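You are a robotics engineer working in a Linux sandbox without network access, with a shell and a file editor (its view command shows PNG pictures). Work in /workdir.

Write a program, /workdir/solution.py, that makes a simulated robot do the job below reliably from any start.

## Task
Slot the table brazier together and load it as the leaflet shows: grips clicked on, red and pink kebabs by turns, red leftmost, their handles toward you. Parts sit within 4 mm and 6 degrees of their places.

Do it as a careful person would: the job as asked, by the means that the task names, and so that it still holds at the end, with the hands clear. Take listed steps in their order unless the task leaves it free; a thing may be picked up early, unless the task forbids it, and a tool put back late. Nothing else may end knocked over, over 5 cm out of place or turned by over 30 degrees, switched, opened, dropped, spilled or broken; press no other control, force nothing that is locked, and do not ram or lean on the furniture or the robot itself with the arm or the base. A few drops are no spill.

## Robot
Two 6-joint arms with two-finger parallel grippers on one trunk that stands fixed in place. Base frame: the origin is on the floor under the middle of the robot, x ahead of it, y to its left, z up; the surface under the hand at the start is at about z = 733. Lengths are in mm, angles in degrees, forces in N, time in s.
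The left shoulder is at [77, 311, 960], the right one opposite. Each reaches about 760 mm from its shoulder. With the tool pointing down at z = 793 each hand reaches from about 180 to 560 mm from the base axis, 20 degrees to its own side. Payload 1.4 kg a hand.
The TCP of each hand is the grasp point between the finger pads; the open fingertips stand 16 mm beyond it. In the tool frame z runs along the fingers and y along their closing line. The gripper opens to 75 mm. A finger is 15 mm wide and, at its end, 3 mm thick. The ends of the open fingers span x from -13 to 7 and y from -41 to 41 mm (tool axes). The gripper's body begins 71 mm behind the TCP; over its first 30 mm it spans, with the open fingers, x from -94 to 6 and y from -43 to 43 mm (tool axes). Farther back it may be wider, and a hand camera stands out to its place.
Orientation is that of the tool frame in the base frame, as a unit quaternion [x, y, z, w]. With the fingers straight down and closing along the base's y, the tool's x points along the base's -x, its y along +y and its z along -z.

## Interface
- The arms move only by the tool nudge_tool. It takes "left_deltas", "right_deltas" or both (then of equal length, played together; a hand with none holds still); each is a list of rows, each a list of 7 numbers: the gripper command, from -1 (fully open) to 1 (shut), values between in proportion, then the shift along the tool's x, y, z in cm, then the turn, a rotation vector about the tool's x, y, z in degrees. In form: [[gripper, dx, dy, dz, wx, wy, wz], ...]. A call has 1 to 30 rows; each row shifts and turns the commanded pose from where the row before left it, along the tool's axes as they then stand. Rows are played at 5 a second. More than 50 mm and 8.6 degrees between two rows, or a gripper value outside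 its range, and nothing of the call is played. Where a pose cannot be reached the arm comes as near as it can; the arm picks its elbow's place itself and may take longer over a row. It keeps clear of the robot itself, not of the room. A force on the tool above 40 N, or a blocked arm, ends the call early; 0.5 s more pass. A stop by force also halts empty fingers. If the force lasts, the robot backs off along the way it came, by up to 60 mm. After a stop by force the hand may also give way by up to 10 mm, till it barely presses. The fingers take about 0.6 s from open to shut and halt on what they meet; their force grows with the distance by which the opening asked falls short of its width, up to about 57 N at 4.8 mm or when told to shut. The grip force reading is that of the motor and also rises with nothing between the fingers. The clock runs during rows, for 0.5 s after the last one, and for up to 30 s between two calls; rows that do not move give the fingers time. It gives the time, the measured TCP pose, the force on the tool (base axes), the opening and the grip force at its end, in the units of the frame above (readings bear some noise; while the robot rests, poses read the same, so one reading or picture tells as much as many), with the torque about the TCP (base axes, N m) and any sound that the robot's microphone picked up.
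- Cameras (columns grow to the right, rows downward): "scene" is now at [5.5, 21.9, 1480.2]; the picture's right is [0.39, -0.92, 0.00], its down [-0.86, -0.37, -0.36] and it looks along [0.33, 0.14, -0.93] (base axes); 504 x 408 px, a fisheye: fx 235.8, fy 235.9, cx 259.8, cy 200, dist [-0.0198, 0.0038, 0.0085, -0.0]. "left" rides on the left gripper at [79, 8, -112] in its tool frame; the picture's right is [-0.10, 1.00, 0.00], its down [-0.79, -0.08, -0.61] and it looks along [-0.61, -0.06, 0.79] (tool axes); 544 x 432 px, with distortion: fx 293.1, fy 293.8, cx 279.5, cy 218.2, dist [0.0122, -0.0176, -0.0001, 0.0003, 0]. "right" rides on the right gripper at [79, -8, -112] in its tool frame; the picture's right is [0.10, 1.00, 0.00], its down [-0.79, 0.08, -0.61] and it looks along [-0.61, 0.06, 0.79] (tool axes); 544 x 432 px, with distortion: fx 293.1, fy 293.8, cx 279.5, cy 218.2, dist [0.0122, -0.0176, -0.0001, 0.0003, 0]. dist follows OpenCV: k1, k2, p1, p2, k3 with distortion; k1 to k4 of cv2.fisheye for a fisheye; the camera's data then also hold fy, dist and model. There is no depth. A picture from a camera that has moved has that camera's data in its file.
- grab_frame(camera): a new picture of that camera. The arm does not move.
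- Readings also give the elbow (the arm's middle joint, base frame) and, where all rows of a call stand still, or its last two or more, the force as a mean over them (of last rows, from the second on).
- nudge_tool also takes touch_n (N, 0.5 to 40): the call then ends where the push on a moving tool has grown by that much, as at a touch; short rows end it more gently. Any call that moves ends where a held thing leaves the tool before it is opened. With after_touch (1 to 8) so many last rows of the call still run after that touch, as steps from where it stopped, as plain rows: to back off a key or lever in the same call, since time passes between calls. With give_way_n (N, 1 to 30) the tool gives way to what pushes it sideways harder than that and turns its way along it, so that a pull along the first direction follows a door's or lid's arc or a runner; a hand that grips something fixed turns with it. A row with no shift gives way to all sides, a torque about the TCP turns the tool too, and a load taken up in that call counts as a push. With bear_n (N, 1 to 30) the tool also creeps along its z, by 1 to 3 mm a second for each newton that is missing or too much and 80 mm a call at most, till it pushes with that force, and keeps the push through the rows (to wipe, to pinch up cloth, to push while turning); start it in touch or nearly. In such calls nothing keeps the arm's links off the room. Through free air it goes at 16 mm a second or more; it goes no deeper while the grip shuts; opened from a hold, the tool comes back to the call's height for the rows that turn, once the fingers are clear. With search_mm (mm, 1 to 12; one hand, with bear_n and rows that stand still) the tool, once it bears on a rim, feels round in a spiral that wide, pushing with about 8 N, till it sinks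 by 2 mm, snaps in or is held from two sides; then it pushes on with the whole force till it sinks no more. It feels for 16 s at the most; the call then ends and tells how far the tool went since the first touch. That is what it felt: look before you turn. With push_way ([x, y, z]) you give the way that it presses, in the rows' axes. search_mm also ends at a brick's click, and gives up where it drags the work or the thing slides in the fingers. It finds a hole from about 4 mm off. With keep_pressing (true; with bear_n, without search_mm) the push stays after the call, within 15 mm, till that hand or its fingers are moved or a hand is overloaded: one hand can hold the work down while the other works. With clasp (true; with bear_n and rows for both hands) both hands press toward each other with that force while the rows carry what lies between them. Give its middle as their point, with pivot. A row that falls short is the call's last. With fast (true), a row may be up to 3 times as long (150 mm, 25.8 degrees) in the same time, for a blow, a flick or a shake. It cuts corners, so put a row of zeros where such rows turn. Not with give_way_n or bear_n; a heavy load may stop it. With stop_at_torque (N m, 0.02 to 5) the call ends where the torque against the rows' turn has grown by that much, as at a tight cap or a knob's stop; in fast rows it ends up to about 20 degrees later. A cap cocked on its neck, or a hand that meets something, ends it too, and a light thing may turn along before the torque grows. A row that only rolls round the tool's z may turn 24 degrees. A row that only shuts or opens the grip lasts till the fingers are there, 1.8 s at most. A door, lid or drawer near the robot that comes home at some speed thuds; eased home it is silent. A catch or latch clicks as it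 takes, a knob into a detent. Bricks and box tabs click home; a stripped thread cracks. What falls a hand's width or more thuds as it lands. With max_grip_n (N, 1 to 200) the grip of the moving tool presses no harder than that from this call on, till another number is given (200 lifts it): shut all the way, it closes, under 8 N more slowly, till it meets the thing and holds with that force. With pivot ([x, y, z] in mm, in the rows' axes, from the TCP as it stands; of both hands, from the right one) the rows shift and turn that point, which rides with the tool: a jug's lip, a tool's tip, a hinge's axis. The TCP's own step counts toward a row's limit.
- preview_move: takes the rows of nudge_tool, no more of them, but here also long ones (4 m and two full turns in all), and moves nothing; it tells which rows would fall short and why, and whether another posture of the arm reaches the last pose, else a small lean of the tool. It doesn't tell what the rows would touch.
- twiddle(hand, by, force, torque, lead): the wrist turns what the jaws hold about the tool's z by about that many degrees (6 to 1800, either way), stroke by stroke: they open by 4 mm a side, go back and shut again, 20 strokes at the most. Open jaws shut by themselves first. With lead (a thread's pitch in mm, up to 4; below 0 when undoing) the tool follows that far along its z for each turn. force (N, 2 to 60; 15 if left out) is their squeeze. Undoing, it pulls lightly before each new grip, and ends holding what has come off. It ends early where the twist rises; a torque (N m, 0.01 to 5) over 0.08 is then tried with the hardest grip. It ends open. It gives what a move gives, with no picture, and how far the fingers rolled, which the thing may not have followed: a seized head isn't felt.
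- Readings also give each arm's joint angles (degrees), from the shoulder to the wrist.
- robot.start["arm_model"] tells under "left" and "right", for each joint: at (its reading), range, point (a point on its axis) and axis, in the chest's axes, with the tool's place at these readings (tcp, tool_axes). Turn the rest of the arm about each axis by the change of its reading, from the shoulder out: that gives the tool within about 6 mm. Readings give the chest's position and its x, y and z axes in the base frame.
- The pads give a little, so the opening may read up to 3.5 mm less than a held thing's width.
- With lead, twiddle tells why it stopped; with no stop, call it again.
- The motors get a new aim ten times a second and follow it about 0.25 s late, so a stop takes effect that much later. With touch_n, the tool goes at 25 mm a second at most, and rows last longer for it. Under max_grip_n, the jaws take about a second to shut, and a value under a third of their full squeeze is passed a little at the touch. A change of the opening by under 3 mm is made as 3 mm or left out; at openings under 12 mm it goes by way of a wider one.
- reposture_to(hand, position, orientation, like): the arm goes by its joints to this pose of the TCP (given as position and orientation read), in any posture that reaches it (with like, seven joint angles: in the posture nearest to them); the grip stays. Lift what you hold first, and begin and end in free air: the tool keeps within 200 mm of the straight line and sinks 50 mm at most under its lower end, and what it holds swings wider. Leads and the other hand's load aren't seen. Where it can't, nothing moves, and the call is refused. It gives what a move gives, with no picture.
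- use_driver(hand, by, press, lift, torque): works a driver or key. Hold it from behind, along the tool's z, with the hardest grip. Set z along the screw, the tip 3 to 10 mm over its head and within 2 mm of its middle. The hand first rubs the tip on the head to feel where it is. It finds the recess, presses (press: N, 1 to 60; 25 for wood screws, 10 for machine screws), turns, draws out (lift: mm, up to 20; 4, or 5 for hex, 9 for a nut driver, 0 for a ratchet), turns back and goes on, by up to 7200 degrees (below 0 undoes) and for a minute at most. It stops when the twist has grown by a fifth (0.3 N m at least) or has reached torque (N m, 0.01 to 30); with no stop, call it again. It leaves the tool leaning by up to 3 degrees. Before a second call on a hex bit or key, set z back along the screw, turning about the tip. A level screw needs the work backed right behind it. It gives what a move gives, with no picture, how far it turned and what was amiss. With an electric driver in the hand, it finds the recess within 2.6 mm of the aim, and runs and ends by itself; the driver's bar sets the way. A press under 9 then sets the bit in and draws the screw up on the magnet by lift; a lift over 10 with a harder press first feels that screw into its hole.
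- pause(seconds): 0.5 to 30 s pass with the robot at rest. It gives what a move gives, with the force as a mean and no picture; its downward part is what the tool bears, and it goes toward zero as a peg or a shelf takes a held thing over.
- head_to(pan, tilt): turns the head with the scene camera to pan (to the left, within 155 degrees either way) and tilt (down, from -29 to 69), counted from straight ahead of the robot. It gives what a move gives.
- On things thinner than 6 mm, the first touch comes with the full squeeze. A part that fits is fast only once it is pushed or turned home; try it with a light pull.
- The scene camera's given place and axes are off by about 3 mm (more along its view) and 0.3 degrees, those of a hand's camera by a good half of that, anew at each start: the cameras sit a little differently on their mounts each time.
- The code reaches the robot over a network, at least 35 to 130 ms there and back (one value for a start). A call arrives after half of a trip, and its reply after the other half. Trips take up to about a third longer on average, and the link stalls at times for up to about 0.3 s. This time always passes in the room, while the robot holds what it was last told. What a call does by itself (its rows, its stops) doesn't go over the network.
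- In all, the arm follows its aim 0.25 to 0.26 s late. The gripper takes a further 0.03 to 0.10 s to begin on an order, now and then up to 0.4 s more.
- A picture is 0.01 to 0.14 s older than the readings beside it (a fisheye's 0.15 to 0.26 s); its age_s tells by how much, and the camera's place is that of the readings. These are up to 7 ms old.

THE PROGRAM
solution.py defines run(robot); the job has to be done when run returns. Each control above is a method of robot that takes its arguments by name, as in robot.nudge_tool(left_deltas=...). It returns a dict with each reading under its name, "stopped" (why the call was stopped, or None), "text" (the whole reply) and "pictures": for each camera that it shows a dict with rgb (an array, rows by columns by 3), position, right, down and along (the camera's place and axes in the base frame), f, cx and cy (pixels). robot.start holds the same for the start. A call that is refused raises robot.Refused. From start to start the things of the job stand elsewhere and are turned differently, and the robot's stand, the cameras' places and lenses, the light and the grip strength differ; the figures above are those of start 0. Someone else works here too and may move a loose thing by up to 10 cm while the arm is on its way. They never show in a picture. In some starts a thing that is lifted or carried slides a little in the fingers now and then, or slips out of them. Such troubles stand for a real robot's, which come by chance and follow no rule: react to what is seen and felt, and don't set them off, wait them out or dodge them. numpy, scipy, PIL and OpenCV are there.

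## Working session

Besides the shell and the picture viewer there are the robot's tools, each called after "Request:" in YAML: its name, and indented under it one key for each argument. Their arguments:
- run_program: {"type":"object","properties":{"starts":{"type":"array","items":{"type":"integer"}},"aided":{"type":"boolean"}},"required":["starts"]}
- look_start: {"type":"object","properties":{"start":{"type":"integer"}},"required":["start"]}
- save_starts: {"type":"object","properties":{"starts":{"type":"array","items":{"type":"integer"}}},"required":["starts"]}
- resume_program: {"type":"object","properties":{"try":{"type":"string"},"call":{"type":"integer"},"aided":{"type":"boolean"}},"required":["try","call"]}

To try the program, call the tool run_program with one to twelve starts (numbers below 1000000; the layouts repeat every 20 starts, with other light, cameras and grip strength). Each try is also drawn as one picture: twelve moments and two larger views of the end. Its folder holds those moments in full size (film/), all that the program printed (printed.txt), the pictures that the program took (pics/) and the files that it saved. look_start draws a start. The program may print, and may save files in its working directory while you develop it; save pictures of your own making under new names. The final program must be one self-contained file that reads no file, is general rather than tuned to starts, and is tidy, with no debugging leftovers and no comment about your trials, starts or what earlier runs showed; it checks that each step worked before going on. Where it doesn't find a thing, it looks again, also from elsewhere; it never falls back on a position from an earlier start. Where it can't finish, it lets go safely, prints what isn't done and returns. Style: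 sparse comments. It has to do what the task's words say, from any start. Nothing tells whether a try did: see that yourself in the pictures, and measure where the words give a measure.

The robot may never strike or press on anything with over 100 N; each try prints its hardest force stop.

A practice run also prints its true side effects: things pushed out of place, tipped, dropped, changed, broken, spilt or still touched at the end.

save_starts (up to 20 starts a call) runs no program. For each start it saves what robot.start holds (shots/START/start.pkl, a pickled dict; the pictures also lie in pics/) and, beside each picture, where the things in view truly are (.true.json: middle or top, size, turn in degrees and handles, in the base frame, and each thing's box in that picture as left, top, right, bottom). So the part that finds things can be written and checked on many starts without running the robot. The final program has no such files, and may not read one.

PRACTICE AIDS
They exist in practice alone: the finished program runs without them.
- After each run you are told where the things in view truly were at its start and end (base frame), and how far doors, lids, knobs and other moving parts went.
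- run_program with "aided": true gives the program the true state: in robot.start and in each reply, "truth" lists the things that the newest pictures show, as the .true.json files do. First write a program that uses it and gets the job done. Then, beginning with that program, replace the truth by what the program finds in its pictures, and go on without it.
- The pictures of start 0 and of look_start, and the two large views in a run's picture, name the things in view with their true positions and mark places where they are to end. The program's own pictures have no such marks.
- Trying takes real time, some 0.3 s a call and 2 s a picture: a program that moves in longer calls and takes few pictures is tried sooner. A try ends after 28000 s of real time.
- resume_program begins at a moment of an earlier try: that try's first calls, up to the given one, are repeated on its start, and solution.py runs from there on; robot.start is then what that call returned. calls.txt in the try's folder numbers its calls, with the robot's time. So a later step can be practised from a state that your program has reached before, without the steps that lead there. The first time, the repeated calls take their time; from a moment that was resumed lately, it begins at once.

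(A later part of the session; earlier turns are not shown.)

```bash
cd /workdir; cat src/j_job.py
```

```text
from i_handling import *  # DEV


# ---------------------------------------------------------------- job

def stage(kind, spots, rise, entry, play, dip=0, hops=((0, 0),), turns=(0, 180), snap=0, on=None):
    """One picture of the leaflet. The spots are in the frame of the base, whose x points to the robot's left.
    A part comes in from `rise` above its spot, meets its guides at `entry`, is within them `dip` lower and is left
    with some `play`. If it catches, it is lifted and tried a little aside, by each of the `hops`."""
    return SimpleNamespace(**locals())


def notches(xs):
    return [shift(x, 0, FLOOR + SIDE_RISE + NOTCH + 1) @ turn("z", -90) for x in xs]


AROUND = ((0, 0), (0, 1.5), (0, -1.5), (2, 0), (-2, 0))
ACROSS = [(0, y) for y in (0, 0.7, -0.7, 1.4, -1.4, 0, 2.1, -2.1)]
STAGES = [
    stage("end_plate", [shift(x, 0, FLOOR) @ turn("z", 90) for x in (END_X, -END_X)], 55, 20,
          (0.6, 0.5, 0.6, 1, 0.2, 0.3), 10, AROUND),
    stage("side_plate", [shift(0, y, FLOOR + SIDE_RISE) for y in (SIDE_Y, -SIDE_Y)], 88, 65,
          (0.7, 0.7, 0.6, 1, 0.2, 0.3), 10, AROUND),
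    stage("grate", [shift(0, 0, FLOOR + LEDGE)], 100, 70, (9, 9, 0.6, 0.2, 0.2, 9), 10),
    stage("briquette", [shift(x, 0, FLOOR + LEDGE + 19.6) for x in (68, -68)], 90, 8, (9, 9, 0.7, 2, 0.5, 9)),
    stage("grip", [shift(x, 0, FLOOR + TAB_TOP - 16) @ turn("z", 90) for x in (END_X, -END_X)], 50, 16,
          (1, 0.5, 1, 1, 1, 1), 5, ACROSS, snap=5, on="end_plate"),
    stage("red_kebab", notches(NOTCHES[::-2]), 45, 8, (9, 1, 0.7, 3, 0.5, 0.7), turns=(0,)),
    stage("pink_kebab", notches(NOTCHES[-2::-2]), 45, 8, (9, 1, 0.7, 3, 0.5, 0.7), turns=(0,))]
PASSING, GIVE_UP = 6.0, 7
SMALL = ("briquette", "grip")
TROUBLES = (Setback, ArithmeticError, LookupError, ValueError)


def by_air(kind, g):
    """Whether a thing held in this grasp goes straight to the other hand, rather than by way of the table."""
    return "plate" in kind or g.style == "ends"


def reach_cost(belief, bases):
    """How awkward the hardest seats are for each pose of the base, by grasps in which their parts can come."""
    bases, total = bases @ turn("z", 180 * (heading(bases) < 0)), 0
    for stage, spot in ((STAGES[1], 1), (STAGES[2], 0), (STAGES[5], 0), (STAGES[6], 0)):
        choices, names, best = grasps(stage.kind), belief.named(stage.kind), 8
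        choices = choices[choices.cost == 0]
        for hand, angle in itertools.product(HANDS, stage.turns):
            picks = np.min([rate(belief, hand, name, belief.pose(name), choices, least=4) for name in names]
                           + [np.full(len(choices), 1 if stage.kind == "side_plate" or not names else np.inf)], 0)
            tools = (bases @ stage.spots[spot] @ turn("z", angle))[:, None] @ choices.pose[np.isfinite(picks)]
            costs = awkwardness(belief, hand, tools, shift(z=stage.rise) @ tools, 4) + (hand == "right") * (spot == 1)
            best = np.minimum(best, costs.min(1, initial=8))
        total = total + best ** 3
    return np.cbrt(total)


def floor_room(belief, names, points):
    """Distance of points on the table from the footprints of the named things."""
    free = np.ones((800, 500), np.uint8)
    for name in names:
        for corners, _ in belief.shape(name).solids:
            pixels = carry(belief.pose(name), corners)[:, :2] / 2 + (0, 400)
            cv2.fillConvexPoly(free, cv2.convexHull(pixels.round().astype(np.int32)), 0)
    signed = cv2.distanceTransform(free, cv2.DIST_L2, 5) - cv2.distanceTransform(1 - free, cv2.DIST_L2, 5)
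    return 2 * sample(signed, points[..., :2] / 2 + (0, 400))


def rim_room(belief, names, bases):
    """Room between the named things and the rim of the base, for each of its poses."""
    ring = np.array(rounded(150, 102.5, 10))
    rim = np.vstack([np.linspace(a, b, int(norm(a - b) / 14) + 1, False) for a, b in zip(ring, np.roll(ring, 1, 0))])
    return floor_room(belief, names, carry(bases, np.c_[rim, np.zeros(len(rim))])).min(1)


def plan_slide(belief, leeway):
    """Poses that slide the base past its neighbours till it lies across, with all its seats in reach.
    Small things may be in the way, at a price."""
    start, small = belief.pose("base"), belief.named(*SMALL)
    askew = abs(wrap(heading(start) - 90, 180))
    if askew < 15.5 and reach_cost(belief, start[None])[0] < 2.8 + leeway:
        return []
    axes = span(120, 8), span(128, 8), span(110 if askew > 40 else 20 + 5 * round(askew / 5), 5)
    dx, dy, angle = grid(*axes)
    poses = shift(dx, dy) @ start @ turn("z", angle)
    room = rim_room(belief, set(belief.things) - {"base", *small}, poses)
    crowding = np.minimum(np.exp((14 - room) / 5), 1e4)
    spacing = np.array([rim_room(belief, [name], poses) for name in small]).reshape(-1, len(poses))
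    hindrance = crowding + 5 * ramp(spacing, 18, 8).sum(0)
    index = np.arange(len(poses)).reshape([len(axis) for axis in axes])
    edges = []
    for step in list(itertools.product((-1, 0, 1), repeat=3))[14:]:
        a, b = (index[tuple(slice(max(s * k, 0), n + min(s * k, 0)) for k, n in zip(step, index.shape))].ravel()
                for s in (1, -1))
        edges.append((norm(np.array(step) * (8, 8, 12)) * (1 + (hindrance[a] + hindrance[b]) / 4), a, b))
    weight, a, b = np.concatenate(edges, 1)
    graph = coo_matrix((weight, (a.astype(int), b.astype(int))), (len(poses),) * 2)
    cost, before = dijkstra(graph, False, len(poses) // 2, return_predecessors=True)
    askew = np.abs(wrap(heading(poses) - 90, 180))
    cost += np.where(askew < 14, 60 * crowding + 120 * ramp(spacing, 32, 20).sum(0) + 2 * askew, np.inf)
    cost += 5 * np.maximum(np.abs(poses[:, 0, 3] - 485) - 20, 0)
    goals = np.argsort(cost)[:600]
    route = [goals[np.argmin(cost[goals] + 20 * np.maximum(reach_cost(belief, poses[goals]), 2) ** 3)]]
    while before[route[-1]] >= 0:
        route.append(before[route[-1]])
    note("slide", poses[route[0]][:2, 3], heading(poses[route[0]]), room[route[::-1]].round(), reach_cost(belief, poses[route[:1]]))  # DEV
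    return list(poses[route[-2::-1]])


def blockers(belief, route):
    """The small things that the base would brush on its route, or hem in at the end."""
    rooms = {name: rim_room(belief, [name], np.array(route)) for name in belief.named(*SMALL) * bool(route)}
    return [name for name, room in rooms.items() if room.min() < 8 or room[-1] < 20]


class Job(Handler):
    """Works through the leaflet."""

    def __init__(self, robot):
        super().__init__(robot)
        self.setbacks, self.slides, self.route = 0, 0, []

    def slide_base(self, route):
        """Pinches the rim of the base and slides it along the first part of the route."""
        B, choices, route = self.belief, grasps("base"), route[:9]
        costs = np.array([[rate(B, hand, "base", T, choices) for T in [B.pose("base")] + route]
                          for hand in HANDS]).max(1) + choices.cost
        move = to_vector(inv(B.pose("base")) @ route[-1])
        push = unit(np.r_[move[:2], 130 * move[5] * DEG])
        costs += np.abs(130 * push[2] - choices.pose[:, 0, 3] * push[1] + choices.pose[:, 1, 3] * push[0]) / 50
        if not np.isfinite(costs.min()):
            if len(route) == 1:
                raise Setback("no hold on the base")
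            return self.slide_base(route[:len(route) // 2])
        k, best = np.unravel_index(costs.argmin(), costs.shape)
        hand, g = HANDS[k], choices[best]
        self.seize(hand, "base", g)
        local = inv(B.pose("base")) @ B.pose(hand)
        try:
            for T in route:
                if self.glide(hand, T @ local, 45):
                    raise Setback("the base is stuck")
            self.settle(hand, T @ local, 1.5, 5)
            note("slid", to_vector(inv(T) @ B.pose("base")), self.trim[hand])  # DEV
        finally:
            self.let_go(hand, "base")
            T = B.pose("base")
            B.put("base", "base", shift(*T[:2, 3], TABLE) @ turn("z", heading(T)), [5, 5, 0.4, 0.1, 0.1, 2.5])
        self.glide(hand, shift(z=60) @ B.pose(hand))
        self.confirm("base", hand, "scene")

    def places(self, stage):
        """The ways in which a part may sit in the first free spot of a stage."""
        facing = turn("z", 0 if heading(self.belief.pose("base")) > 0 else 180)
        taken = {place.spot: name for name, place in self.placed.items()}
        for k, spot in enumerate(stage.spots):
            if (stage.kind, k) not in taken:
                on = taken.get((stage.on, k), "base")
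                pose = (facing if on == "base" else inv(self.placed[on].pose) @ facing) @ spot
                return [SimpleNamespace(stage=stage, on=on, pose=pose @ turn("z", angle), spot=(stage.kind, k))
                        for angle in stage.turns]
        return []

    def seat_costs(self, hand, name, places, choices, least=2.5):
        B, costs = self.belief, np.full((len(places), len(choices)), np.inf)
        usable = np.isin(choices.style, ("flat", "edge", "askew"))
        held = choices[usable]
        held.pose = held.held
        for row, place in zip(costs, places * int(usable.any())):
            row[usable] = rate(B, hand, name, B.pose(place.on) @ place.pose, held, place.stage.rise, least)
        return costs

    def onward_costs(self, name, places):
        """For each hand and grasp: the cost of seating the thing, and of doing so or else passing it on."""
        choices = grasps(self.belief.things[name].kind)
        direct = {hand: self.seat_costs(hand, name, places, choices).min(0) for hand in HANDS}
        passed = {hand: np.where(choices.style == "flat", 2 * PASSING + direct[OTHER[hand]].min(), np.inf)
                  for hand in HANDS}
        return direct, {hand: np.where(choices.style == "askew", np.inf, np.minimum(direct[hand], passed[hand]))
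                        + choices.cost for hand in HANDS}

    def pick_costs(self, hand, name, T):
        """The grasps on a thing at T, and their costs. After setbacks chance has a say, so that others get tried."""
        choices = grasps_at(hand, self.belief.things[name].kind, T)
        chance = self.rng.uniform(0, 0.7 * self.setbacks, len(choices))
        return choices, rate(self.belief, hand, name, T, choices) + choices.cost + chance

    def choose(self, names, places):
        """The hand, thing and grasp that begin the easiest way to one of the places."""
        B, options, kind = self.belief, [], places[0].stage.kind
        direct, onward = self.onward_costs(names[0], places)
        for name, hand in itertools.product(names, HANDS):
            choices, first = self.pick_costs(hand, name, B.pose(name))
            first += burden(B, name, names)
            options += [(cost + seat, True, hand, name, g) for cost, seat, g in zip(first, direct[hand], choices)]
            options += [(cost + PASSING * (1 if by_air(kind, g) else 4), not by_air(kind, g), hand, name, g)
                        for cost, g in zip(first, choices)]
        best, choice = np.inf, None
        for cost, final, hand, name, g in sorted(options, key=lambda option: option[0]):
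            if not final and cost + onward[OTHER[hand]].min() < best:
                cost += taking_costs(hand, g, inv(g.held), grasps(kind), onward[OTHER[hand]]).min()
            elif not final:
                continue
            if cost < best:
                best, choice = cost, (hand, name, g)
        if choice is None:
            raise Setback(f"no way to take a {kind} to its place")
        note("choose", choice[:2], choice[2].style, to_vector(choice[2].pose), round(best, 1))  # DEV
        return choice

    def actual_grasp(self, hand, name):
        grasp = np.array([self.grasp[hand]], GRASP).view(np.recarray)
        grasp.held[0] = inv(self.belief.relative(name, hand)[0])
        return grasp

    def free_spots(self, hand, name, worth=lambda poses: 0):
        """Poses on free parts of the table in which the hand can leave the thing, the best first."""
        B, shape, g = self.belief, self.belief.shape(name), self.actual_grasp(hand, name)[0]
        rest = np.eye(4) if g.style == "flat" else self.origin[name]
        rest = shift(*-carry(rest, [shape.middle])[0]) @ rest
        x, y, angle = self.rng.uniform((B.front, -300, 0), (560, 480, 360), (20000, 3)).T
        poses = grounded(shape, shift(x, y) @ turn("z", angle) @ rest)
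        points = carry(poses, shape.skin[::len(shape.skin) // 60 + 1])
        room = np.minimum(floor_room(B, set(B.things) - {name}, points), points[..., 0] - B.front + 8).min(1)
        for T in self.route:
            room = np.minimum(room, inside(SHAPES["base"], carry(inv(T), points * (1, 1, 0) + (TABLE + 6) * UP)).min(1))
        poses = poses[room > (32 if KINDS[name] in SMALL else 14)]
        costs = awkwardness(B, hand, poses @ g.held, shift(z=60) @ poses @ g.held)
        poses, costs = poses[np.isfinite(costs)][:900], costs[np.isfinite(costs)][:900]
        if not len(poses):
            return []
        costs += worth(poses) + np.abs(poses[:, 1, 3]) / 150 + self.rng.uniform(0, 1, len(costs))
        roomy = (T for T in poses[np.argsort(costs)[:250]]
                 if clearance(B, hand, T @ g.held, g.opening, (name, OTHER[hand]), {}, sink=20) > 9)
        return list(itertools.islice(roomy, 30))

    def relay(self, hand, name, places):
        """Sets the thing down where either hand can take it anew and reach its place."""
        B, shape = self.belief, self.belief.shape(name)
        direct, onward = self.onward_costs(name, places)
        for h, (k, g) in itertools.product(HANDS, enumerate(grasps(KINDS[name]))):
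            if by_air(KINDS[name], g):
                direct[h][k] = PASSING + taking_costs(h, g, inv(g.held), grasps(KINDS[name]), onward[OTHER[h]]).min()
            direct[h][k] = min(direct[h][k], 40)

        def worth(poses):
            rests, best = np.array([settled(shape, T) for T in poses]), 99
            for h in HANDS:
                choices = grasps_at(h, KINDS[name], rests[0])
                usable = np.isfinite(choices.cost)
                tools = rests[:, None] @ choices.pose[usable]
                costs = awkwardness(B, h, tools, shift(z=50) @ tools) + (choices.cost + direct[h])[usable]
                best = np.minimum(best, costs.min(1))
            return best

        spots = self.free_spots(hand, name, worth)
        costs = [min((self.pick_costs(h, name, settled(shape, T))[1] + direct[h]).min() for h in HANDS) for T in spots]
        if not np.isfinite(costs).any():
            raise Setback(f"no spot to leave {name} for another grasp")
        note("relay", to_vector(spots[np.argmin(costs)]), np.round(costs[:8], 1), min(costs))  # DEV
        self.lower(hand, name, spots[np.argmin(costs + np.arange(len(costs)) / 20)])

    def carry_on(self, hand, name, due):
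        """Seats the held thing or, if this grasp can't or its turn has not come, passes it on."""
        kind = KINDS[name]
        places = self.places(next(stage for stage in STAGES if stage.kind == kind))
        costs = self.seat_costs(hand, name, places, self.actual_grasp(hand, name), 0)[:, 0]
        note("put", name, hand, places[0].spot, costs.round(1))  # DEV
        if kind == due.kind and np.isfinite(costs.min()):
            return self.put(hand, name, places[costs.argmin()])
        if kind == due.kind and by_air(kind, self.grasp[hand]):
            meeting = self.meeting(hand, name, grasps(kind), self.onward_costs(name, places)[1][OTHER[hand]])
            if meeting:
                return self.hand_over(hand, name, *meeting)
            self.setbacks += 1
        if "plate" in kind:
            return self.lower(hand, name, self.origin[name])
        return self.relay(hand, name, places)

    def clear_away(self, name):
        """Picks up a thing that is in the way of the base."""
        if KINDS[name] == "grip" and name not in self.inspected:
            self.inspect(name)
        options = [(cost, hand, g) for hand in HANDS for g, cost in zip(*self.pick_costs(hand, name, self.belief.pose(name)))]
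        cost, hand, g = min(options, key=lambda option: option[0])
        if not np.isfinite(cost):
            raise Setback(f"no way to move {name} aside")
        self.pick(hand, name, g)

    def at_hand(self, kind):
        """The parts of a kind that are still to be placed and whose poses are known well."""
        return [name for name in self.belief.named(kind) if name not in self.placed
                and (kind != "end_plate" or name in self.inspected)]

    def fetch(self, places):
        kind = places[0].stage.kind
        if not self.at_hand(kind):
            for name in set(self.belief.named(kind)) - set(self.placed):
                self.forget(name)
            self.search(kind)
        if not self.at_hand(kind):
            raise Setback(f"no {kind} found")
        for name in sorted(set(self.at_hand(kind)) - self.inspected) * (kind == "grip"):
            self.inspect(name)
        self.pick(*self.choose(self.at_hand(kind), places))

    def reopen(self):
        """Counts the parts that do not sit in their places as not placed."""
        for name, place in list(self.placed.items()):
            misfit = self.misfit(name, place) if name in self.belief.things else np.full(6, 99)
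            if norm(misfit[:3]) > 3.2 or norm(misfit[3:]) > 5:
                print(f"{name} does not sit right")
                del self.placed[name]

    def check(self):
        """Looks the finished brazier over from two sides."""
        B, shots = self.belief, []
        for name in self.placed:
            B.loosen(name, [0.7] * 6, shift(*centre(B, name)))
        points = carry(B.pose("base"), np.c_[rounded(140, 120, 40), [100] * 16])
        for _ in range(2):
            if self.glance(points, shots, (300, 400)):
                for name in B.named("grip", "red_kebab", "pink_kebab"):
                    found = track(B, self.view, name, self.slack(name))
                    note("check", name, round(found.seen), round(found.quality, 2), self.misfit(name, self.placed[name]))  # DEV
                    if found.seen > 15 and found.quality < 0.4:
                        raise Lost(name)
        self.reopen()

    def step(self):
        """Makes the next move. Returns whether the job is done."""
        B = self.belief
        if "base" not in B.things or not self.calibrated:
            self.search(*COUNTS)
            return False
        self.reopen()
        holding = [(hand, name) for hand in HANDS for name in B.held(hand)]
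        if not holding:
            self.route = [] if self.placed else plan_slide(B, 1.0 * self.slides)
        due = next(filter(self.places, STAGES), None)
        if holding:
            self.carry_on(*holding[0], due)
        elif blockers(B, self.route):
            self.clear_away(blockers(B, self.route)[0])
        elif self.route:
            self.slides += 1
            self.slide_base(self.route)
        elif due:
            self.fetch(self.places(due))
        else:
            self.check()
            return not any(map(self.places, STAGES))
        return False

    def back_off(self):
        """Ends all pressing, notes what has slipped away and lifts low hands clear."""
        B = self.belief
        for hand in HANDS:
            if B.pressing[hand]:
                self.bear(hand, 0.0)
            for name in [name for name in B.held(hand) if B.opening[hand] < max(1, self.grasp[hand].width - 8)]:
                print(f"{name} has slipped out of the fingers")
                self.forget(name)
                self.relax(hand)
            if not B.held(hand) and not self.asked[hand]:
                self.jaws(hand, B.opening[hand] + 16)
            if clearance(B, hand, B.pose(hand), ignore=[OTHER[hand]]) < 10:
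                rising = shift(z=[50, 35, 20, 0]) @ B.pose(hand)
                self.glide(hand, rising[np.argmax(B.solve(hand, rising)[1] > 0)], 50)

    def recover(self, setback):
        """Looks at everything anew, and more closely at a thing that was lost from sight."""
        B, name, shots = self.belief, getattr(setback, "name", None), []
        self.back_off()
        self.search()
        if name not in B.things:
            return
        if KINDS[name] == "grip":
            self.inspected.discard(name)
        parent = B.things[name].parent
        if parent in HANDS:
            B.loosen(name, [8, 1, 8, 3, 20, 3], B.pose(parent))
            return self.confirm(name, "scene", parent)
        for _ in range(2):
            if self.glance(carry(B.pose(name), B.shape(name).corners), shots, (250, 350)):
                found = track(B, self.view, name, ([10, 10, 6, 6, 6, 8], shift(*centre(B, name))))
                if shows(found) and found.quality > 0.65:
                    return
        if name != "base" or not self.placed:
            self.forget(name)

    def retire(self):
        """Sets down whatever is still held and takes the hands away."""
        B = self.belief
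        for hand in HANDS:
            with contextlib.suppress(*TROUBLES):
                self.back_off()
            for name in B.held(hand):
                spots = self.free_spots(hand, name)[:3]
                spots.insert(0 if "plate" in name else 3, self.origin[name])
                for T in spots:
                    with contextlib.suppress(*TROUBLES):
                        if B.held(hand):
                            self.lower(hand, name, T)
            with contextlib.suppress(*TROUBLES):
                self.park(hand)

    def work(self):
        setback, furthest = None, 0
        for _ in range(150):
            try:
                if setback:
                    self.recover(setback)
                setback = None
                if self.step():
                    break
            except TROUBLES as trouble:
                note(__import__("traceback").format_exc())  # DEV
                print(f"setback: {trouble}")
                setback, self.setbacks = trouble, self.setbacks + 1
                if self.setbacks > GIVE_UP:
                    break
            if len(self.placed) > furthest:
                furthest, self.setbacks = len(self.placed), 0
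        self.retire()
        left = [name for name, kind in KINDS.items() if name not in self.placed and any(s.kind == kind for s in STAGES)]
        print("not done: " + ", ".join(left) if left else "the brazier is assembled and loaded")


def run(robot):
    Job(robot).work()
```

```bash
cd /workdir; cat src/f_motion.py src/c_belief.py
```

```text
from e_search import *  # DEV


# ---------------------------------------------------------------- motion

class Setback(Exception):
    """A step did not work out; the job looks again and retries."""


class Lost(Setback):
    """A thing is not where it was believed to be."""

    def __init__(self, name):
        super().__init__(f"lost sight of {name}")
        self.name = name


PARKED = dict(left=np.array([56.0, -25, 28, 80, 0, 0]), right=np.array([-42.0, -25, 28, 80, 0, 0]))
JOINT_FRICTION = np.array([0.03, 0.24, 0.08, 0.22, 0.24, 0.26])
JOINT_GIVE = np.array([0.17, 0.17, 0.17, 4.0, 4.0, 4.0])


def inside(shape, points, reach=60.0):
    """Distance of points from a shape, both in its frame; exact only below `reach`."""
    flat = points.reshape(-1, 3).astype(np.float32)
    out = np.full(len(flat), reach, np.float32)
    near = np.flatnonzero(((flat > shape.corners.min(0) - reach) & (flat < shape.corners.max(0) + reach)).all(1))
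    if len(near):
        planes, ends, flat = shape.planes.astype(np.float32), np.cumsum(shape.counts), flat[near].T
        heights = [(planes[a:b, :3] @ flat + planes[a:b, 3:]).max(0) for a, b in zip(ends - shape.counts, ends)]
        out[near] = np.minimum(np.min(heights, 0), reach)
    return out.reshape(points.shape[:-1])


def distance_to(belief, names, points, reach=60.0):
    flat = points.reshape(-1, 3).astype(np.float32)
    low, high, out = flat.min(0), flat.max(0), np.full(len(flat), reach, np.float32)
    for name in names:
        T, s = belief.pose(name), belief.shape(name)
        middle = carry(T, [s.middle])[0]
        if norm(middle - np.clip(middle, low, high)) < s.radius + reach:
            T = inv(T).astype(np.float32)
            out = np.minimum(out, inside(s, flat @ T[:3, :3].T + T[:3, 3], reach))
    return out.reshape(points.shape[:-1])


def body_room(points):
    """Distance of points from the robot's trunk, deck and shoulders, less the margin that the arms keep."""
    x, y, z = np.moveaxis(points, -1, 0)
    deck = np.max([x - DECK[0] - 12, np.abs(y) - DECK[1] - 12, z - DECK[2] + 8], 0)
    return np.min([np.hypot(x + 10, y) - 90, deck, np.maximum(np.hypot(x - 75, np.abs(y) - 300) - 54, z - 1000)], 0)


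def clearance(belief, hand, tools, opening=None, ignore=(), loads=None, reach=40.0, sink=0.0):
    """Least distance of the hand, its arm and what it holds from everything else, for each tool pose."""
    if loads is None:
        loads = {name: belief.relative(name, hand)[0] for name in belief.held(hand)}
    shape = hand_shape(hand, round(belief.opening[hand] if opening is None else opening))
    skin = np.vstack([shape.skin] + [carry(T, belief.shape(name).skin) for name, T in loads.items()])
    points = carry(tools, skin)
    names = [n for n in list(belief.things) + [OTHER[hand]] if n not in ignore and n not in loads]
    sparse, own = points[..., ::5, :], arm_spheres(hand, tools)
    as_read = carry(forward(hand, belief.solve(hand, tools)[0]), np.vstack([shape.corners, skin[::7]]))
    gaps = [distance_to(belief, names, points, reach), points[..., 2] - belief.floor + sink * (skin[:, 2] > -20),
            body_room(as_read), body_room(own[..., 6:, :]) - ARM_RADII[6:] + 10,
            sparse[..., 1] - belief.fence[0], belief.fence[1] - sparse[..., 1], own[..., 1] - ARM_RADII - belief.fence[0],
            distance_to(belief, names, own, reach + 55) - ARM_RADII, own[..., 2] - ARM_RADII - TABLE,
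            norm(sparse[..., None, :] - own[..., None, :2, :]).min(-1) - 35]
    if reach < 20:
        theirs = np.vstack([carry(belief.pose(name), belief.shape(name).skin) for name in names])
        theirs = theirs[norm(theirs[:, None] - tools[..., :3, 3].reshape(-1, 3)[::7]).min(1) < 200]
        gaps += [inside(shape, carry(inv(tools), theirs), reach)] * (len(theirs) > 0)
    if OTHER[hand] not in ignore:
        other = arm_spheres(OTHER[hand], belief.pose(OTHER[hand]))
        gaps += [(norm(sparse[..., None, :] - other) - ARM_RADII).min(-1),
                 (norm(own[..., None, :] - other) - ARM_RADII - ARM_RADII[:, None]).min(-1)]
    return np.min([g.min(-1) for g in gaps], 0)


def effort(hand, a, b):
    """Roughly the seconds that a move between two sets of joint angles takes."""
    A, B = forward(hand, a), forward(hand, b)
    return np.maximum(norm(A[..., :3, 3] - B[..., :3, 3]) / 200, norm(a - b) / 45)


def plan_path(belief, hand, goal, margin=22.0):
    """Motor angles from here to the goal by a lazy roadmap search, or None."""
    start = belief.joints[hand]
    ends = belief.true_tool(hand, np.array([start, goal]))
    room = clearance(belief, hand, ends)

    def free(joints):
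        tools = belief.true_tool(hand, joints)
        away = norm(tools[:, None, :3, 3] - ends[:, :3, 3])
        needed = np.minimum(margin, (room - 2.5 + 0.12 * away).min(1))
        return clearance(belief, hand, tools, reach=margin + 5) >= needed

    def joined(a, b):
        path = np.linspace(a, b, int(effort(hand, a, b) * 12) + 3)[1:-1]
        return free(path[::3]).all() and free(path).all()

    if joined(start, goal):
        return [goal]
    rng = np.random.default_rng(1)
    for count in (60, 250):
        share = np.r_[np.zeros(4), np.ones(4), np.clip(rng.uniform(-0.2, 1.2, count), 0, 1)]
        offsets = np.c_[rng.normal(-20, 50, count), rng.normal(0, 50, count), rng.uniform(0, 220, count)]
        offsets = np.vstack([np.outer([30, 60, 100, 150] * 2, UP), offsets])
        tilts = np.vstack([np.zeros((8, 6)), np.c_[np.zeros((count, 3)), rng.normal(0, count / 15 + 8, (count, 3))]])
        tools = shift(*offsets.T) @ belief.true_tool(hand, start + share[:, None] * (goal - start)) @ from_vector(tilts)
        nodes, spare = belief.solve(hand, tools)
        nodes = nodes[spare > 2]
        nodes = np.vstack([start, goal, nodes[free(nodes)] if len(nodes) else nodes])
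        cost = effort(hand, nodes[:, None], nodes[None]) + 0.3
        cost[0, 1] = cost[1, 0] = np.inf
        checked = set()
        while len(checked) < 150:
            length, before = dijkstra(np.where(np.isfinite(cost), cost, 0), indices=1, return_predecessors=True)
            if not np.isfinite(length[0]):
                break
            route = [0]
            while route[-1] != 1:
                route.append(before[route[-1]])
            for i, j in zip(route, route[1:]):
                if (i, j) not in checked:
                    checked.add((i, j))
                    if not joined(nodes[i], nodes[j]):
                        cost[i, j] = cost[j, i] = np.inf
                        break
            else:
                return list(nodes[route[1:]])
    return None


class Rig:
    """The robot's arms and cameras, tied to the belief."""

    def __init__(self, robot):
        self.robot, self.belief, self.heard = robot, Belief(), ""
        self.tool, self.lens, self.aim, self.command, self.drag, self.trim, self.asked = ({} for _ in range(7))
        self.take(robot.start)
        for camera, picture in robot.start["pictures"].items():
            self.mount(camera, picture)
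        for hand in HANDS:
            self.aim[hand] = self.command[hand] = self.belief.joints[hand]
            self.drag[hand], self.trim[hand], self.asked[hand] = np.zeros(6), np.zeros(6), 75.0

    def take(self, reply):
        self.reply = reply
        self.heard += str(reply.get("heard") or "")
        for hand in HANDS:
            T = shift(*reply[hand + "_position"])
            T[:3, :3] = Rotation.from_quat(reply[hand + "_orientation"]).as_matrix()
            self.tool[hand] = T
            self.belief.read(hand, T, reply[hand + "_grip_width"])
        return reply

    def mount(self, camera, picture):
        C = frame(picture["right"], picture["down"], picture["along"], picture["position"])
        C[:3, :3] = Rotation.from_matrix(C[:3, :3]).as_matrix()
        if camera in HANDS:
            C = inv(self.tool[camera]) @ C
            if norm(C[:3, 3] - CAMERA_PLACE[camera]) < 4:
                C[:3, 3] = CAMERA_PLACE[camera]
        self.belief.mounts[camera], self.lens[camera] = C, View(camera, picture)

    def picture(self, camera):
        picture = self.robot.grab_frame(camera=camera)["pictures"][camera]
        if camera not in HANDS:
            self.mount(camera, picture)
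        return View(camera, picture)

    def play(self, hand, commands, **options):
        """Sends the steps between commanded motor angles as rows. Returns why the move was stopped, or None."""
        far, angle = gap(forward(hand, commands[:-1]), forward(hand, commands[1:]))
        counts = np.maximum(far / 47, angle / 8).astype(int) + 1
        pieces = [np.linspace(a, b, n, False) for a, b, n in zip(commands, commands[1:], counts)]
        poses = forward(hand, np.vstack(pieces + [commands[-1]]))
        steps = to_vector(inv(poses[:-1]) @ poses[1:]) * (0.1, 0.1, 0.1, 1, 1, 1)
        rows = np.c_[np.full(len(steps), 1 - self.asked[hand] / 37.5), steps].tolist()
        for k in range(0, len(rows), 30):
            try:
                reply = self.take(self.robot.nudge_tool(**{hand + "_deltas": rows[k:k + 30]}, **options))
                stopped = reply["stopped"] or "out of reach" * ("out of reach" in reply["text"])
            except self.robot.Refused:
                stopped = "refused"
            if stopped:
                self.take_over(hand)
                return stopped
        return None

    def take_over(self, hand):
        """Goes on from where the robot itself has left the hand."""
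        self.aim[hand] = self.belief.joints[hand]
        self.command[hand] = self.aim[hand] + self.lead(hand, self.aim[hand]) + self.drag[hand]

    def lead(self, hand, joints):
        """What the command needs beyond the motor angles to bear the load."""
        return self.trim[hand] - JOINT_GIVE * self.belief.torques(hand, joints, links=False)

    def follow(self, hand, path, speed=220.0, contact=False, **options):
        """Moves through motor angles, leading each joint by its friction. In contact the lag is kept."""
        knots = [self.aim[hand]] + list(path)
        dense = np.vstack([np.linspace(a, b, 30)[k > 0:] for k, (a, b) in enumerate(zip(knots, knots[1:]))])
        tools = forward(hand, dense)
        far, angle = gap(tools[:-1], tools[1:])
        rows = np.r_[0, np.cumsum(np.maximum(far / (speed / 5), angle / min(7.0, speed / 15)) + 1e-6)]
        steps = np.ones(int(rows[-1]) + 1)
        if len(steps) > 2:
            steps = np.r_[0.5, steps, 0.4]
        marks = np.r_[0, np.cumsum(steps), steps.sum()] * rows[-1] / steps.sum()
        joints = np.column_stack([np.interp(marks, rows, column) for column in dense.T])
        drags = [self.drag[hand]]
        for step in np.diff(joints, axis=0):
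            drags.append(np.clip(drags[-1] + 4 * step, -JOINT_FRICTION, JOINT_FRICTION))
        commands = joints + drags + self.lead(hand, joints)
        commands[0] = self.command[hand]
        commands[1:] = np.clip(commands[1:], *LIMITS)
        self.aim[hand], self.drag[hand], self.command[hand] = joints[-1], drags[-1], commands[-1]
        stopped = self.play(hand, commands, **options)
        if not contact and not stopped:
            miss = 0.75 * (self.aim[hand] - self.belief.joints[hand])
            self.aim[hand] = self.aim[hand] - miss
            if self.belief.held(hand):
                self.trim[hand] = self.trim[hand] + miss
            else:
                self.command[hand] = self.command[hand] - miss
        return stopped

    def relax(self, hand):
        """Ends all pushing and bearing, so that the hand stays put when it lets go."""
        self.aim[hand], self.trim[hand], self.drag[hand] = self.belief.joints[hand], np.zeros(6), np.zeros(6)
        self.play(hand, np.linspace(self.command[hand], self.aim[hand], 4))
        self.command[hand] = self.aim[hand]

    def lag(self, hand):
        """How far the tool stands from where it was sent."""
        return self.tool[hand][:3, 3] - forward(hand, self.aim[hand])[:3, 3]

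    def settle(self, hand, T, within=1.2, tries=3):
        """Takes out what the soft joints leave between the tool and T."""
        for _ in range(tries):
            A = self.belief.pose(hand)
            if max(norm((A - T)[:3, 3] * (1, 1, 0.5)), 2 * gap(A, T)[1]) < within:
                break
            if self.follow(hand, [self.belief.solve(hand, T)[0]], 60):
                raise Setback("the hand met something")

    def travel(self, hand, goal, margin=22.0):
        """Free move around everything, to motor angles."""
        if norm(goal - self.belief.joints[hand]) < 0.3:
            return
        path = plan_path(self.belief, hand, goal, margin)
        if path is None:
            raise Setback("no way there")
        if self.follow(hand, path, 150 if self.belief.held(hand) else 220):
            raise Setback("the move was stopped")
        if gap(self.tool[hand], forward(hand, goal))[0] > 20:
            raise Setback("the arm fell short")

    def go(self, hand, T, margin=22.0):
        goal, spare = self.belief.solve(hand, T)
        if spare < 0:
            raise Setback("out of reach")
        self.travel(hand, goal, margin)

    def park(self, hand):
        if norm(PARKED[hand] - self.belief.joints[hand]) > 4:
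            self.travel(hand, PARKED[hand])

    def glide(self, hand, T, speed=80.0, within=None, **options):
        """Straight move. Returns why it was stopped, or None."""
        A = self.belief.true_tool(hand, self.aim[hand])
        step = to_vector(inv(A) @ T)
        shares = np.linspace(0, 1, int(norm(step[:3]) / 15 + norm(step[3:]) / 6) + 2)[1:]
        path, spare = self.belief.solve(hand, A @ from_vector(shares[:, None] * step))
        if spare.min() < -1.5:
            raise Setback("out of reach")
        stopped = self.follow(hand, path, speed, **options)
        if within and not stopped:
            self.settle(hand, T, within)
        return stopped

    def jaws(self, hand, opening, force=200):
        self.asked[hand] = float(np.clip(opening, 0, 75))
        self.play(hand, np.zeros((2, 6)), max_grip_n=force)
        return self.belief.opening[hand]
from b_shapes import *  # DEV


# ---------------------------------------------------------------- belief

CAMERA_PLACE = {"left": (79, 7.7, -112), "right": (79, -7.7, -112)}
ARM_ERRORS = dict(zero=[0.7, 0.7, 0.7, 2.4, 2.4, 3.6], sag=[0.04, 0.08, 0.3, 0.6], stand=[15, 15, 12, 0.5, 1.1, 0.01],
                  play=[0.08, 0.08, 0.08, 0.1, 0.1, 0.1], mount=[1.2, 1.2, 1.9, 0.2, 0.2, 0.2])
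SAG = np.array([0.05, 0.03, 0.55, 0.8])
MASS = dict(end_plate=(0.45, (0, 0, 47)), side_plate=(0.45, (0, 0, 37)), grate=(0.45, (0, 0, 3)),
            briquette=(0.07, (0, 0, 0)), red_kebab=(0.08, (-10, 0, 0)), pink_kebab=(0.08, (-10, 0, 0)))


class Belief:
    """Extended Kalman filter over the errors of arms and cameras and the poses of all things."""

    def __init__(self):
        self.x, self.P, self.blocks = np.zeros(0), np.zeros((0, 0)), {}
        self.things, self.joints, self.opening, self.mounts = {}, {}, {}, {}
        self.pressing = dict.fromkeys(HANDS, 0.0)
        self.fence, self.floor, self.front = np.array([-600.0, 800.0]), TABLE, 180.0
        for hand in HANDS:
            for part, sigma in ARM_ERRORS.items():
                self.renew((hand, part), sigma)
            usual = shift(400, 250 * SIDE[hand], 850) @ DOWN
            self.joints[hand] = backward(hand, usual)[0]
            self.constrain(hand, None, usual, [6, 6, 6, 99, 99, 99])
        self.renew(("scene", "mount"), [3, 3, 5, 0.35, 0.35, 0.35])

    def renew(self, key, sigma):
        if key not in self.blocks:
            self.blocks[key] = slice(len(self.x), len(self.x) + len(sigma))
            self.x, self.P = np.pad(self.x, (0, len(sigma))), np.pad(self.P, (0, len(sigma)))
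        b = self.blocks[key]
        self.x[b] = self.P[b] = self.P[:, b] = 0
        self.P[b, b] = np.diag(np.square(sigma))

    def value(self, *key):
        return self.x[self.blocks[key]]

    def read(self, hand, tool, opening):
        joints = backward(hand, tool)[0]
        moved = np.abs(joints - self.joints[hand])
        keep = np.exp(-moved / 20 - moved.sum() / 200)
        b = self.blocks[hand, "play"]
        self.x[b] *= keep
        self.P[b] *= keep[:, None]
        self.P[:, b] *= keep
        self.P[b, b] += np.diag((1 - keep ** 2) * np.square(ARM_ERRORS["play"]))
        self.joints[hand], self.opening[hand] = joints, opening

    def held(self, hand):
        return [name for name, thing in self.things.items() if thing.parent == hand]

    def torques(self, hand, joints, links=True):
        """Torque on the joints from pressing down, from what the hand holds and perhaps from the arm itself, N m."""
        frames = chain(hand, joints)
        origin = [f[..., :3, 3] for f in frames]
        masses = [(1, 1.0, (origin[1] + origin[2]) / 2), (2, 1.2, (origin[2] + origin[3]) / 2),
                  (3, 0.6, origin[4]), (5, 0.7, carry(frames[6], [(-38, 0, -95)])[..., 0, :])] * links
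        masses.append((5, -self.pressing[hand] / 9.81, carry(frames[6], [(0, 0, 10)])[..., 0, :]))
        for name in self.held(hand):
            thing = self.things[name]
            mass, point = MASS.get(thing.kind, (0, (0, 0, 0)))
            masses.append((5, mass, carry(frames[6] @ thing.local, [point])[..., 0, :]))
        out = np.zeros_like(joints)
        for k in range(1, 6):
            axis = frames[k][..., :3, "xyz".index(LINKS[k][0])]
            for link, mass, p in masses:
                if link >= k:
                    lever = p - origin[k]
                    out[..., k] += 0.00981 * mass * (lever[..., 0] * axis[..., 1] - lever[..., 1] * axis[..., 0])
        return out

    def joint_error(self, hand, joints):
        torque = self.torques(hand, joints)[..., 1:5]
        error = np.zeros_like(joints) + self.value(hand, "zero") + self.value(hand, "play")
        error[..., 1:5] += torque * (SAG + self.value(hand, "sag"))
        return error, torque

    def stand(self, hand):
        return shift(*shoulder(hand)) @ from_vector(self.value(hand, "stand")) @ shift(*-shoulder(hand))

    def true_tool(self, hand, joints):
        return self.stand(hand) @ forward(hand, joints + self.joint_error(hand, joints)[0])

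    def solve(self, hand, T):
        """Motor angles that put the tool truly at T, and the degrees to spare."""
        true, stretch = backward(hand, inv(self.stand(hand)) @ T)
        joints = true - self.joint_error(hand, true)[0]
        joints = true - self.joint_error(hand, joints)[0]
        limit = np.minimum(joints - LIMITS[0], LIMITS[1] - joints).min(-1)
        return joints, np.minimum(limit, stretch / 2)

    def locate(self, name):
        """Pose of a hand, camera or thing, and how it moves with the state."""
        G = np.zeros((6, len(self.x)))
        if name is None:
            return np.eye(4), G
        if name in HANDS:
            error, torque = self.joint_error(name, self.joints[name])
            frames = self.stand(name) @ np.array(chain(name, self.joints[name] + error))
            twists = np.column_stack([adjoint(f)[:, 3 + "xyz".index(link[0])] for f, link in zip(frames, LINKS)])
            G[:, self.blocks[name, "zero"]] = G[:, self.blocks[name, "play"]] = twists
            G[:, self.blocks[name, "sag"]] = twists[:, 1:5] * torque
            G[:, self.blocks[name, "stand"]] = adjoint(shift(*frames[0][:3, 3]))
            return frames[6], G
        if name in self.things:
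            parent, local, key = self.things[name].parent, self.things[name].local, (name,)
        else:
            parent, local, key = name[0] if name[0] in HANDS else None, self.mounts[name[0]], name
        T, G = self.locate(parent)
        T = T @ local
        G[:, self.blocks[key]] += adjoint(T @ shift(*self.value(*key)[:3]))
        return T @ from_vector(self.value(*key)), G

    def pose(self, name):
        return self.locate(name)[0]

    def shape(self, name):
        if name in HANDS:
            return hand_shape(name, round(4 * self.opening[name]) / 4)
        return SHAPES[self.things[name].kind]

    def named(self, *kinds):
        return [name for name, thing in self.things.items() if thing.kind in kinds]

    def put(self, name, kind, T, sigma, parent=None):
        """Starts a thing afresh at T (given in the parent's frame), with deviations along its own axes."""
        self.things[name] = SimpleNamespace(kind=kind, parent=parent, local=np.array(T))
        self.renew((name,), sigma)

    def attach(self, name, parent):
        (T, G), (F, H), b = self.locate(name), self.locate(parent), self.blocks[name,]
        A = np.eye(len(self.x))
        A[b] = adjoint(inv(T)) @ (G - H)
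        self.P = A @ self.P @ A.T
        self.x[b] = 0
        self.things[name].parent, self.things[name].local = parent, inv(F) @ T

    def loosen(self, name, sigma, axes=None):
        """Allows for a motion of the thing, along its own axes or along those of the pose `axes`."""
        A = np.eye(6) if axes is None else adjoint(inv(self.pose(name)) @ axes)
        b = self.blocks[name,]
        self.P[b, b] += A @ np.diag(np.square(sigma)) @ A.T

    def relative(self, name, other, at=np.eye(4)):
        """Pose of `name` seen from `other`, and its Jacobian along the axes of `at` on `name`."""
        (T, G), (F, H) = self.locate(name), self.locate(other)
        return inv(F) @ T @ at, adjoint(inv(T @ at)) @ (G - H)

    def spread(self, name, other=None, at=np.eye(4)):
        H = self.relative(name, other, at)[1]
        return np.sqrt(np.maximum(np.diag(H @ self.P @ H.T), 0))

    def constrain(self, name, other, wanted, sigma, at=np.eye(4)):
        """Takes in that frame `at` on the thing stands at `wanted` on the other, within sigma."""
        T, H = self.relative(name, other, at)
        K = self.P @ H.T @ np.linalg.inv(H @ self.P @ H.T + np.diag(np.square(sigma)))
        self.x += K @ to_vector(inv(T) @ wanted)
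        self.P -= K @ H @ self.P
        self.P = (self.P + self.P.T) / 2

    def solids(self, names, near=None, reach=0.0):
        """Face planes of the named things' solids, perhaps only of things near some points."""
        parts = []
        for name in names:
            T, s = self.pose(name), self.shape(name)
            if near is None or norm(near - carry(T, [s.middle])).min() < s.radius + reach:
                parts.append((s.planes @ inv(T), s.counts, s.colours, np.full(len(s.counts), name)))
        if not parts:
            return None
        planes, counts, colours, owners = (np.concatenate(column) for column in zip(*parts))
        return SimpleNamespace(planes=planes, starts=np.cumsum(counts) - counts, counts=counts, colours=colours,
                               owners=owners)
```

```bash
cd /workdir; cat src/g_looking.py; cat dev/build.py dev/go.sh dev/driver.py dev/m20.sh
```

```text
from f_motion import *  # DEV
def note(*words): pass  # DEV


# ---------------------------------------------------------------- looking

LANDMARKS = ("base", "grate", "briquette", "end_plate", "side_plate", "grip", "tray", "red_kebab", "pink_kebab")


def centre(belief, name):
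    return carry(belief.pose(name), [belief.shape(name).middle])[0]


def viewpoints(belief, hand, targets, distances, rng, count=500):
    """Random tool poses from which the hand's camera sees one of the points past the fingers."""
    targets = np.atleast_2d(targets)
    targets = targets[rng.integers(len(targets), size=count)]
    way = targets - shoulder(hand)
    joints = np.zeros((count, 6))
    joints[:, 0] = np.arctan2(way[:, 1], way[:, 0]) / DEG
    joints[:, 3:] = rng.uniform((25, -45, -105), (105, 45, 105), (count, 3))
    tools = forward(hand, joints)
    rays = unit(np.c_[rng.uniform(-0.38, -0.1, count), rng.uniform(-0.2, 0.2, count), np.ones(count)])
    seen = CAMERA_PLACE[hand] + rays * rng.uniform(*distances, (count, 1))
    tools[:, :3, 3] = targets - np.einsum("nij,nj->ni", tools[:, :3, :3], seen)
    joints, spare = belief.solve(hand, tools)
    return joints[spare > 6]


def doubt_after(belief, view, names, H, root):
    """Log volume of the uncertainty of H x that a picture of these things would leave."""
    information = np.eye(root.shape[1])
    E = visible_edges(belief, view, names)
    if E is not None:
        J = np.einsum("nk,nkr->nr", E.across, linearise(belief, view, E, root)[1])
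        information += (J.T * E.count * np.where(norm(E.contrast) > 0, 0.5, 0.15) / E.sigma ** 2) @ J
    A = H @ root
    return np.linalg.slogdet(A @ np.linalg.solve(information, A.T) + 0.04 * np.eye(len(H)))[1] / 2


class Watcher(Rig):
    """Keeps the belief true to the pictures."""

    def __init__(self, robot):
        super().__init__(robot)
        self.rng = np.random.default_rng(0)

    def slack(self, name):
        """How a thing may have moved unnoticed: in the fingers, in its seat or on the table."""
        parent = self.belief.things[name].parent
        if parent in HANDS:
            return [4, 0.5, 4, 1.5, 8, 1.5], self.belief.pose(parent)
        return ([2, 2, 3, 2, 2, 2] if parent else [6, 6, 0.3, 0.3, 0.3, 4]), shift(*centre(self.belief, name))

    def observe(self, camera, focus=(), extra=3):
        """Takes a picture and fits the things in focus and a few others. Returns the fits by name."""
        self.view = self.picture(camera)
        B, view = self.belief, self.view
        if camera in HANDS and not B.held(camera) and B.spread(view.key, camera)[1] > 0.12:
            fit(B, view, [camera])
        names = B.named(*LANDMARKS)
        E = visible_edges(B, view, names)
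        weight = np.zeros(len(names)) if E is None else np.bincount(
            E.owner, E.count * np.where(norm(E.contrast) > 0, 1, 0.3), len(names))
        others = [names[k] for k in np.argsort(-weight) if weight[k] > 6 and names[k] not in focus]
        anchors = [name for name in others if B.things[name].parent not in HANDS]
        if anchors and B.spread(view.key, anchors[0])[3:].max() > 1.0:
            fit(B, view, anchors[:6])
        fits = {name: track(B, view, name) for name in others[:extra]}
        fits.update({name: track(B, view, name, self.slack(name)) for name in focus})
        return fits

    def aim_camera(self, hand, targets, names, H, distances=(230, 330), margin=35.0, tries=14):
        """Takes the hand to where a picture of the named things tells most about H x."""
        B = self.belief
        joints = viewpoints(B, hand, targets, distances, self.rng)[:90]
        if len(joints):
            joints = joints[clearance(B, hand, B.true_tool(hand, joints), reach=margin + 5) >= margin][:tries]
        variance, axes = np.linalg.eigh(B.P)
        root, here, costs = axes * np.sqrt(np.maximum(variance, 0)), B.joints[hand], []
        for candidate in joints:
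            B.joints[hand] = candidate
            costs.append(doubt_after(B, self.lens[hand], names, H, root) + 0.25 * effort(hand, here, candidate))
        B.joints[hand] = here
        for k in np.argsort(costs)[:3]:
            if plan_path(B, hand, joints[k], 0.75 * margin) is not None:
                self.travel(hand, joints[k], 0.75 * margin)
                return True
        return False

    def calibrate(self, hand, views=6):
        """Learns how the arm's readings err, from views of the things on its side of the table."""
        B = self.belief
        names = B.named(*LANDMARKS)
        targets = [centre(B, n) for n in names if (centre(B, n)[1] - 30) * SIDE[hand] > -120]
        H = np.vstack([np.eye(len(B.x))[B.blocks[hand, part]] / np.c_[ARM_ERRORS[part]] * 6
                       for part in ("zero", "sag", "stand")])
        for k in range(views):
            wary = B.spread(hand)[3:].max() > 1.0
            if self.aim_camera(hand, targets, names, H, (330, 400) if wary else (230, 340), 80 if wary else 45):
                self.observe(hand, extra=6)
        self.park(hand)


COUNTS = dict(leaflet=1, tray=1, base=1, grate=1, rack=1, side_plate=2, red_kebab=3, pink_kebab=3, briquette=2, grip=2,
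              end_plate=2)
KINDS = {kind + (str(k + 1) if count > 1 else ""): kind for kind, count in COUNTS.items() for k in range(count)}
TALLEST = TABLE + 132


class Finder(Watcher):
    """Finds the things that the belief lacks."""

    def __init__(self, robot):
        super().__init__(robot)
        self.calibrated, self.inspected = set(), set()

    def missing(self, *kinds):
        return [name for name, kind in KINDS.items() if kind in kinds and name not in self.belief.things]

    def forget(self, name):
        self.belief.things.pop(name, None)
        self.inspected.discard(name)

    def overview(self, pan):
        self.take(self.robot.head_to(pan=pan, tilt=58))
        B = self.belief
        self.view = self.picture("scene")
        for name in B.named("base", "tray"):
            track(B, self.view, name, ([45, 45, 0.3, 0.2, 0.2, 10], shift(*centre(B, name))))
        shot, spots = Snapshot(B, self.view), table_spots(150, TABLE)
        if not B.things:
            B.front = np.percentile(spots[shot.lookup(shot.like, spots, channel=WOOD) > 0.6, 0], 1) - 8
        for name in B.named("grate", "briquette", "grip", "red_kebab", "pink_kebab", "end_plate"):
            if B.things[name].parent is None and is_gone(B, shot, name):
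                self.forget(name)
        note("fills", *FILLS); FILLS.clear()  # DEV
        return shot

    def glance(self, points, shots, distances):
        """Adds a picture of the points by a free hand, from a side that the earlier ones were not taken from."""
        B, options, target = self.belief, [], points.mean(0)
        seen = unit(np.array([B.mounts["scene"][:3, 3]] + [shot.pose[:3, 3] for shot in shots]) - target)
        for hand in [hand for hand in HANDS if not B.held(hand) and target[1] * SIDE[hand] > -150]:
            lens, joints = self.lens[hand], viewpoints(B, hand, target, distances, self.rng, 800)[:200]
            if len(joints):
                tools = B.true_tool(hand, joints)
                cameras = tools @ B.mounts[hand]
                uv = lens.project(carry(inv(cameras), points))
                shown = (lens.inside(uv, 15) > sample(silhouette(B, lens, B.pose(lens.key), [hand], 8), uv)).mean(1)
                ways = unit(cameras[:, :3, 3] - target)
                novelty = np.minimum(np.arccos((ways @ seen.T).max(1)) / DEG, 25) - 60 * np.maximum(0.8 - ways[:, 2], 0)
                costs = 2 * effort(hand, B.joints[hand], joints) - novelty - 80 * shown - target[1] * SIDE[hand] / 10
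                clear = clearance(B, hand, tools, ignore=[OTHER[hand]]) > 30
                options += [(cost, hand, j) for cost, j in zip(costs[clear], joints[clear])]
        for _, hand, joints in sorted(options, key=lambda option: option[0])[:5]:
            if not B.held(OTHER[hand]):
                self.park(OTHER[hand])
            if plan_path(B, hand, joints) is not None:
                self.travel(hand, joints)
                self.observe(hand, extra=4)
                shots.append(Snapshot(B, self.view))
                return True
        return False

    def spot_all(self, shot):
        for name, kind in KINDS.items():
            if name not in self.belief.things and kind != "end_plate":
                spot(self.belief, shot, name, "racked_sides" if kind == "rack" else kind, self.rng)

    def find_end_plates(self, shots):
        """These may stand, lie or lean, also on one another; it takes several views to tell."""
        B, names = self.belief, self.missing("end_plate")
        spots = table_spots(B.front + 20, TABLE + 40)
        dark = shots[0].lookup(cv2.erode(shots[0].evidence(B), square(3)), spots, channel=DARK) > 0.5
        if dark.sum() < 15:
            dark = norm(spots - centre(B, "rack") - (130, 0, 0)) < 120
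        for _ in range(4):
            self.glance(self.rng.choice(spots[dark], 60), shots, (300, 420))
        self.shots = shots  # DEV
        agreement = place_end_plates(B, shots, names, self.rng)
        note("end plates", agreement)  # DEV
        self.inspected |= {name for name in names if agreement[name] > 0.33}

    def inspect(self, name):
        """Settles from near whether a grip stands or lies, and which side its pocket is on."""
        B, shots = self.belief, []
        for _ in range(3):
            if not self.glance(carry(B.pose(name), B.shape(name).corners), shots, (190, 250)):
                break
            if len(shots) > 1 and settle_grip(B, shots, name):
                note("pocket", name, GRIPS)  # DEV
                return self.inspected.add(name)
            note("unsure", name, GRIPS)  # DEV
        raise Lost(name)

    def search(self, *kinds):
        """Looks over the table by the head's camera, and for missing things of these kinds also by the hands'."""
        B, plain = self.belief, set(kinds) - {"end_plate"}
        B.floor = TALLEST
        try:
            for hand in HANDS:
                self.park(hand)
            for pan in (0, 25, -25):
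                if pan == 0 or self.missing(*plain):
                    shots = [self.overview(pan)]
                    self.spot_all(shots[0])
            if "tray" in B.things and "rack" in B.things:
                B.fence = np.array([min(B.pose("tray")[1, 3] - 380, -600), B.pose("rack")[1, 3] + 450])
            for hand in sorted(set(HANDS) - self.calibrated, reverse=True):
                self.calibrate(hand)
                self.calibrated.add(hand)
            if self.missing(*kinds):
                self.shut_free_hands()
            for y, x in zip(*grid((330, 0, -330), (320, 600))):
                if self.missing(*plain) and self.glance(np.c_[circle(120, 12, x, y), [TABLE] * 12], shots, (360, 440)):
                    self.spot_all(shots.pop())
            if self.missing(*set(kinds) - plain):
                self.find_end_plates(shots)
        finally:
            B.floor = TABLE

    def shut_free_hands(self):
        for hand in HANDS:
            if not self.belief.held(hand):
                self.jaws(hand, 4)
import glob,re
parts=[]
for f in sorted(glob.glob('/workdir/src/?_*.py')):
    parts.append('\n'.join(l for l in open(f).read().split('\n') if '# DEV' not in l).strip('\n'))
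s='\n\n\n'.join(parts)+'\n'
open('/workdir/solution.py','w').write(s)
compile(s,'solution.py','exec')
print(len(s.split('\n')),'lines; long:',[i+1 for i,l in enumerate(s.split('\n')) if len(l)>120], re.findall(r'\bnote\(|FILLS|GRIPS',s))
#!/bin/bash
# usage: go.sh [run ck [steps]]  -> writes the dev driver as solution.py
cd /workdir; cp dev/driver.py solution.py
if [ -n "$2" ]; then sed -i "s/^RESUME=None/RESUME=('$(basename runs/$1*)',$2)/" solution.py; fi
if [ -n "$3" ]; then sed -i "s/^STEPS=999/STEPS=$3/" solution.py; fi
grep -E "^(RESUME|STEPS)" solution.py
import sys; sys.path[:0]=['/workdir/src','/workdir/dev']
import traceback
from j_job import *
from hook import *
notes(); watch(Watcher)
RESUME=None
STEPS=999
class Dev(Job):
    steps=0
    def step(s):
        checkpoint(s,' '.join(map(short,list(s.placed)[-1:]))+f" clock {s.reply['clock']:.0f} "+(errs(s.belief,s.robot.truth) if s.robot.truth else ''))
        Dev.steps+=1
        if Dev.steps>STEPS: raise KeyboardInterrupt
        return Job.step(s)
def run(robot):
    R=Dev(Recorder(robot))
    if RESUME: restore(R,*RESUME)
    try: R.work()
    except KeyboardInterrupt: pass
    except Exception: log(traceback.format_exc())
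    checkpoint(R,'end')
(OMP_NUM_THREADS=1 timeout 550 python3 t9.py 0 1 2 3 4 5 6 7 8 9 > /tmp/a.txt 2>&1 &  OMP_NUM_THREADS=1 timeout 550 python3 t9.py 10 11 12 13 14 15 16 17 18 19 > /tmp/b.txt 2>&1; wait); cat /tmp/a.txt /tmp/b.txt | cut -c1-200
```

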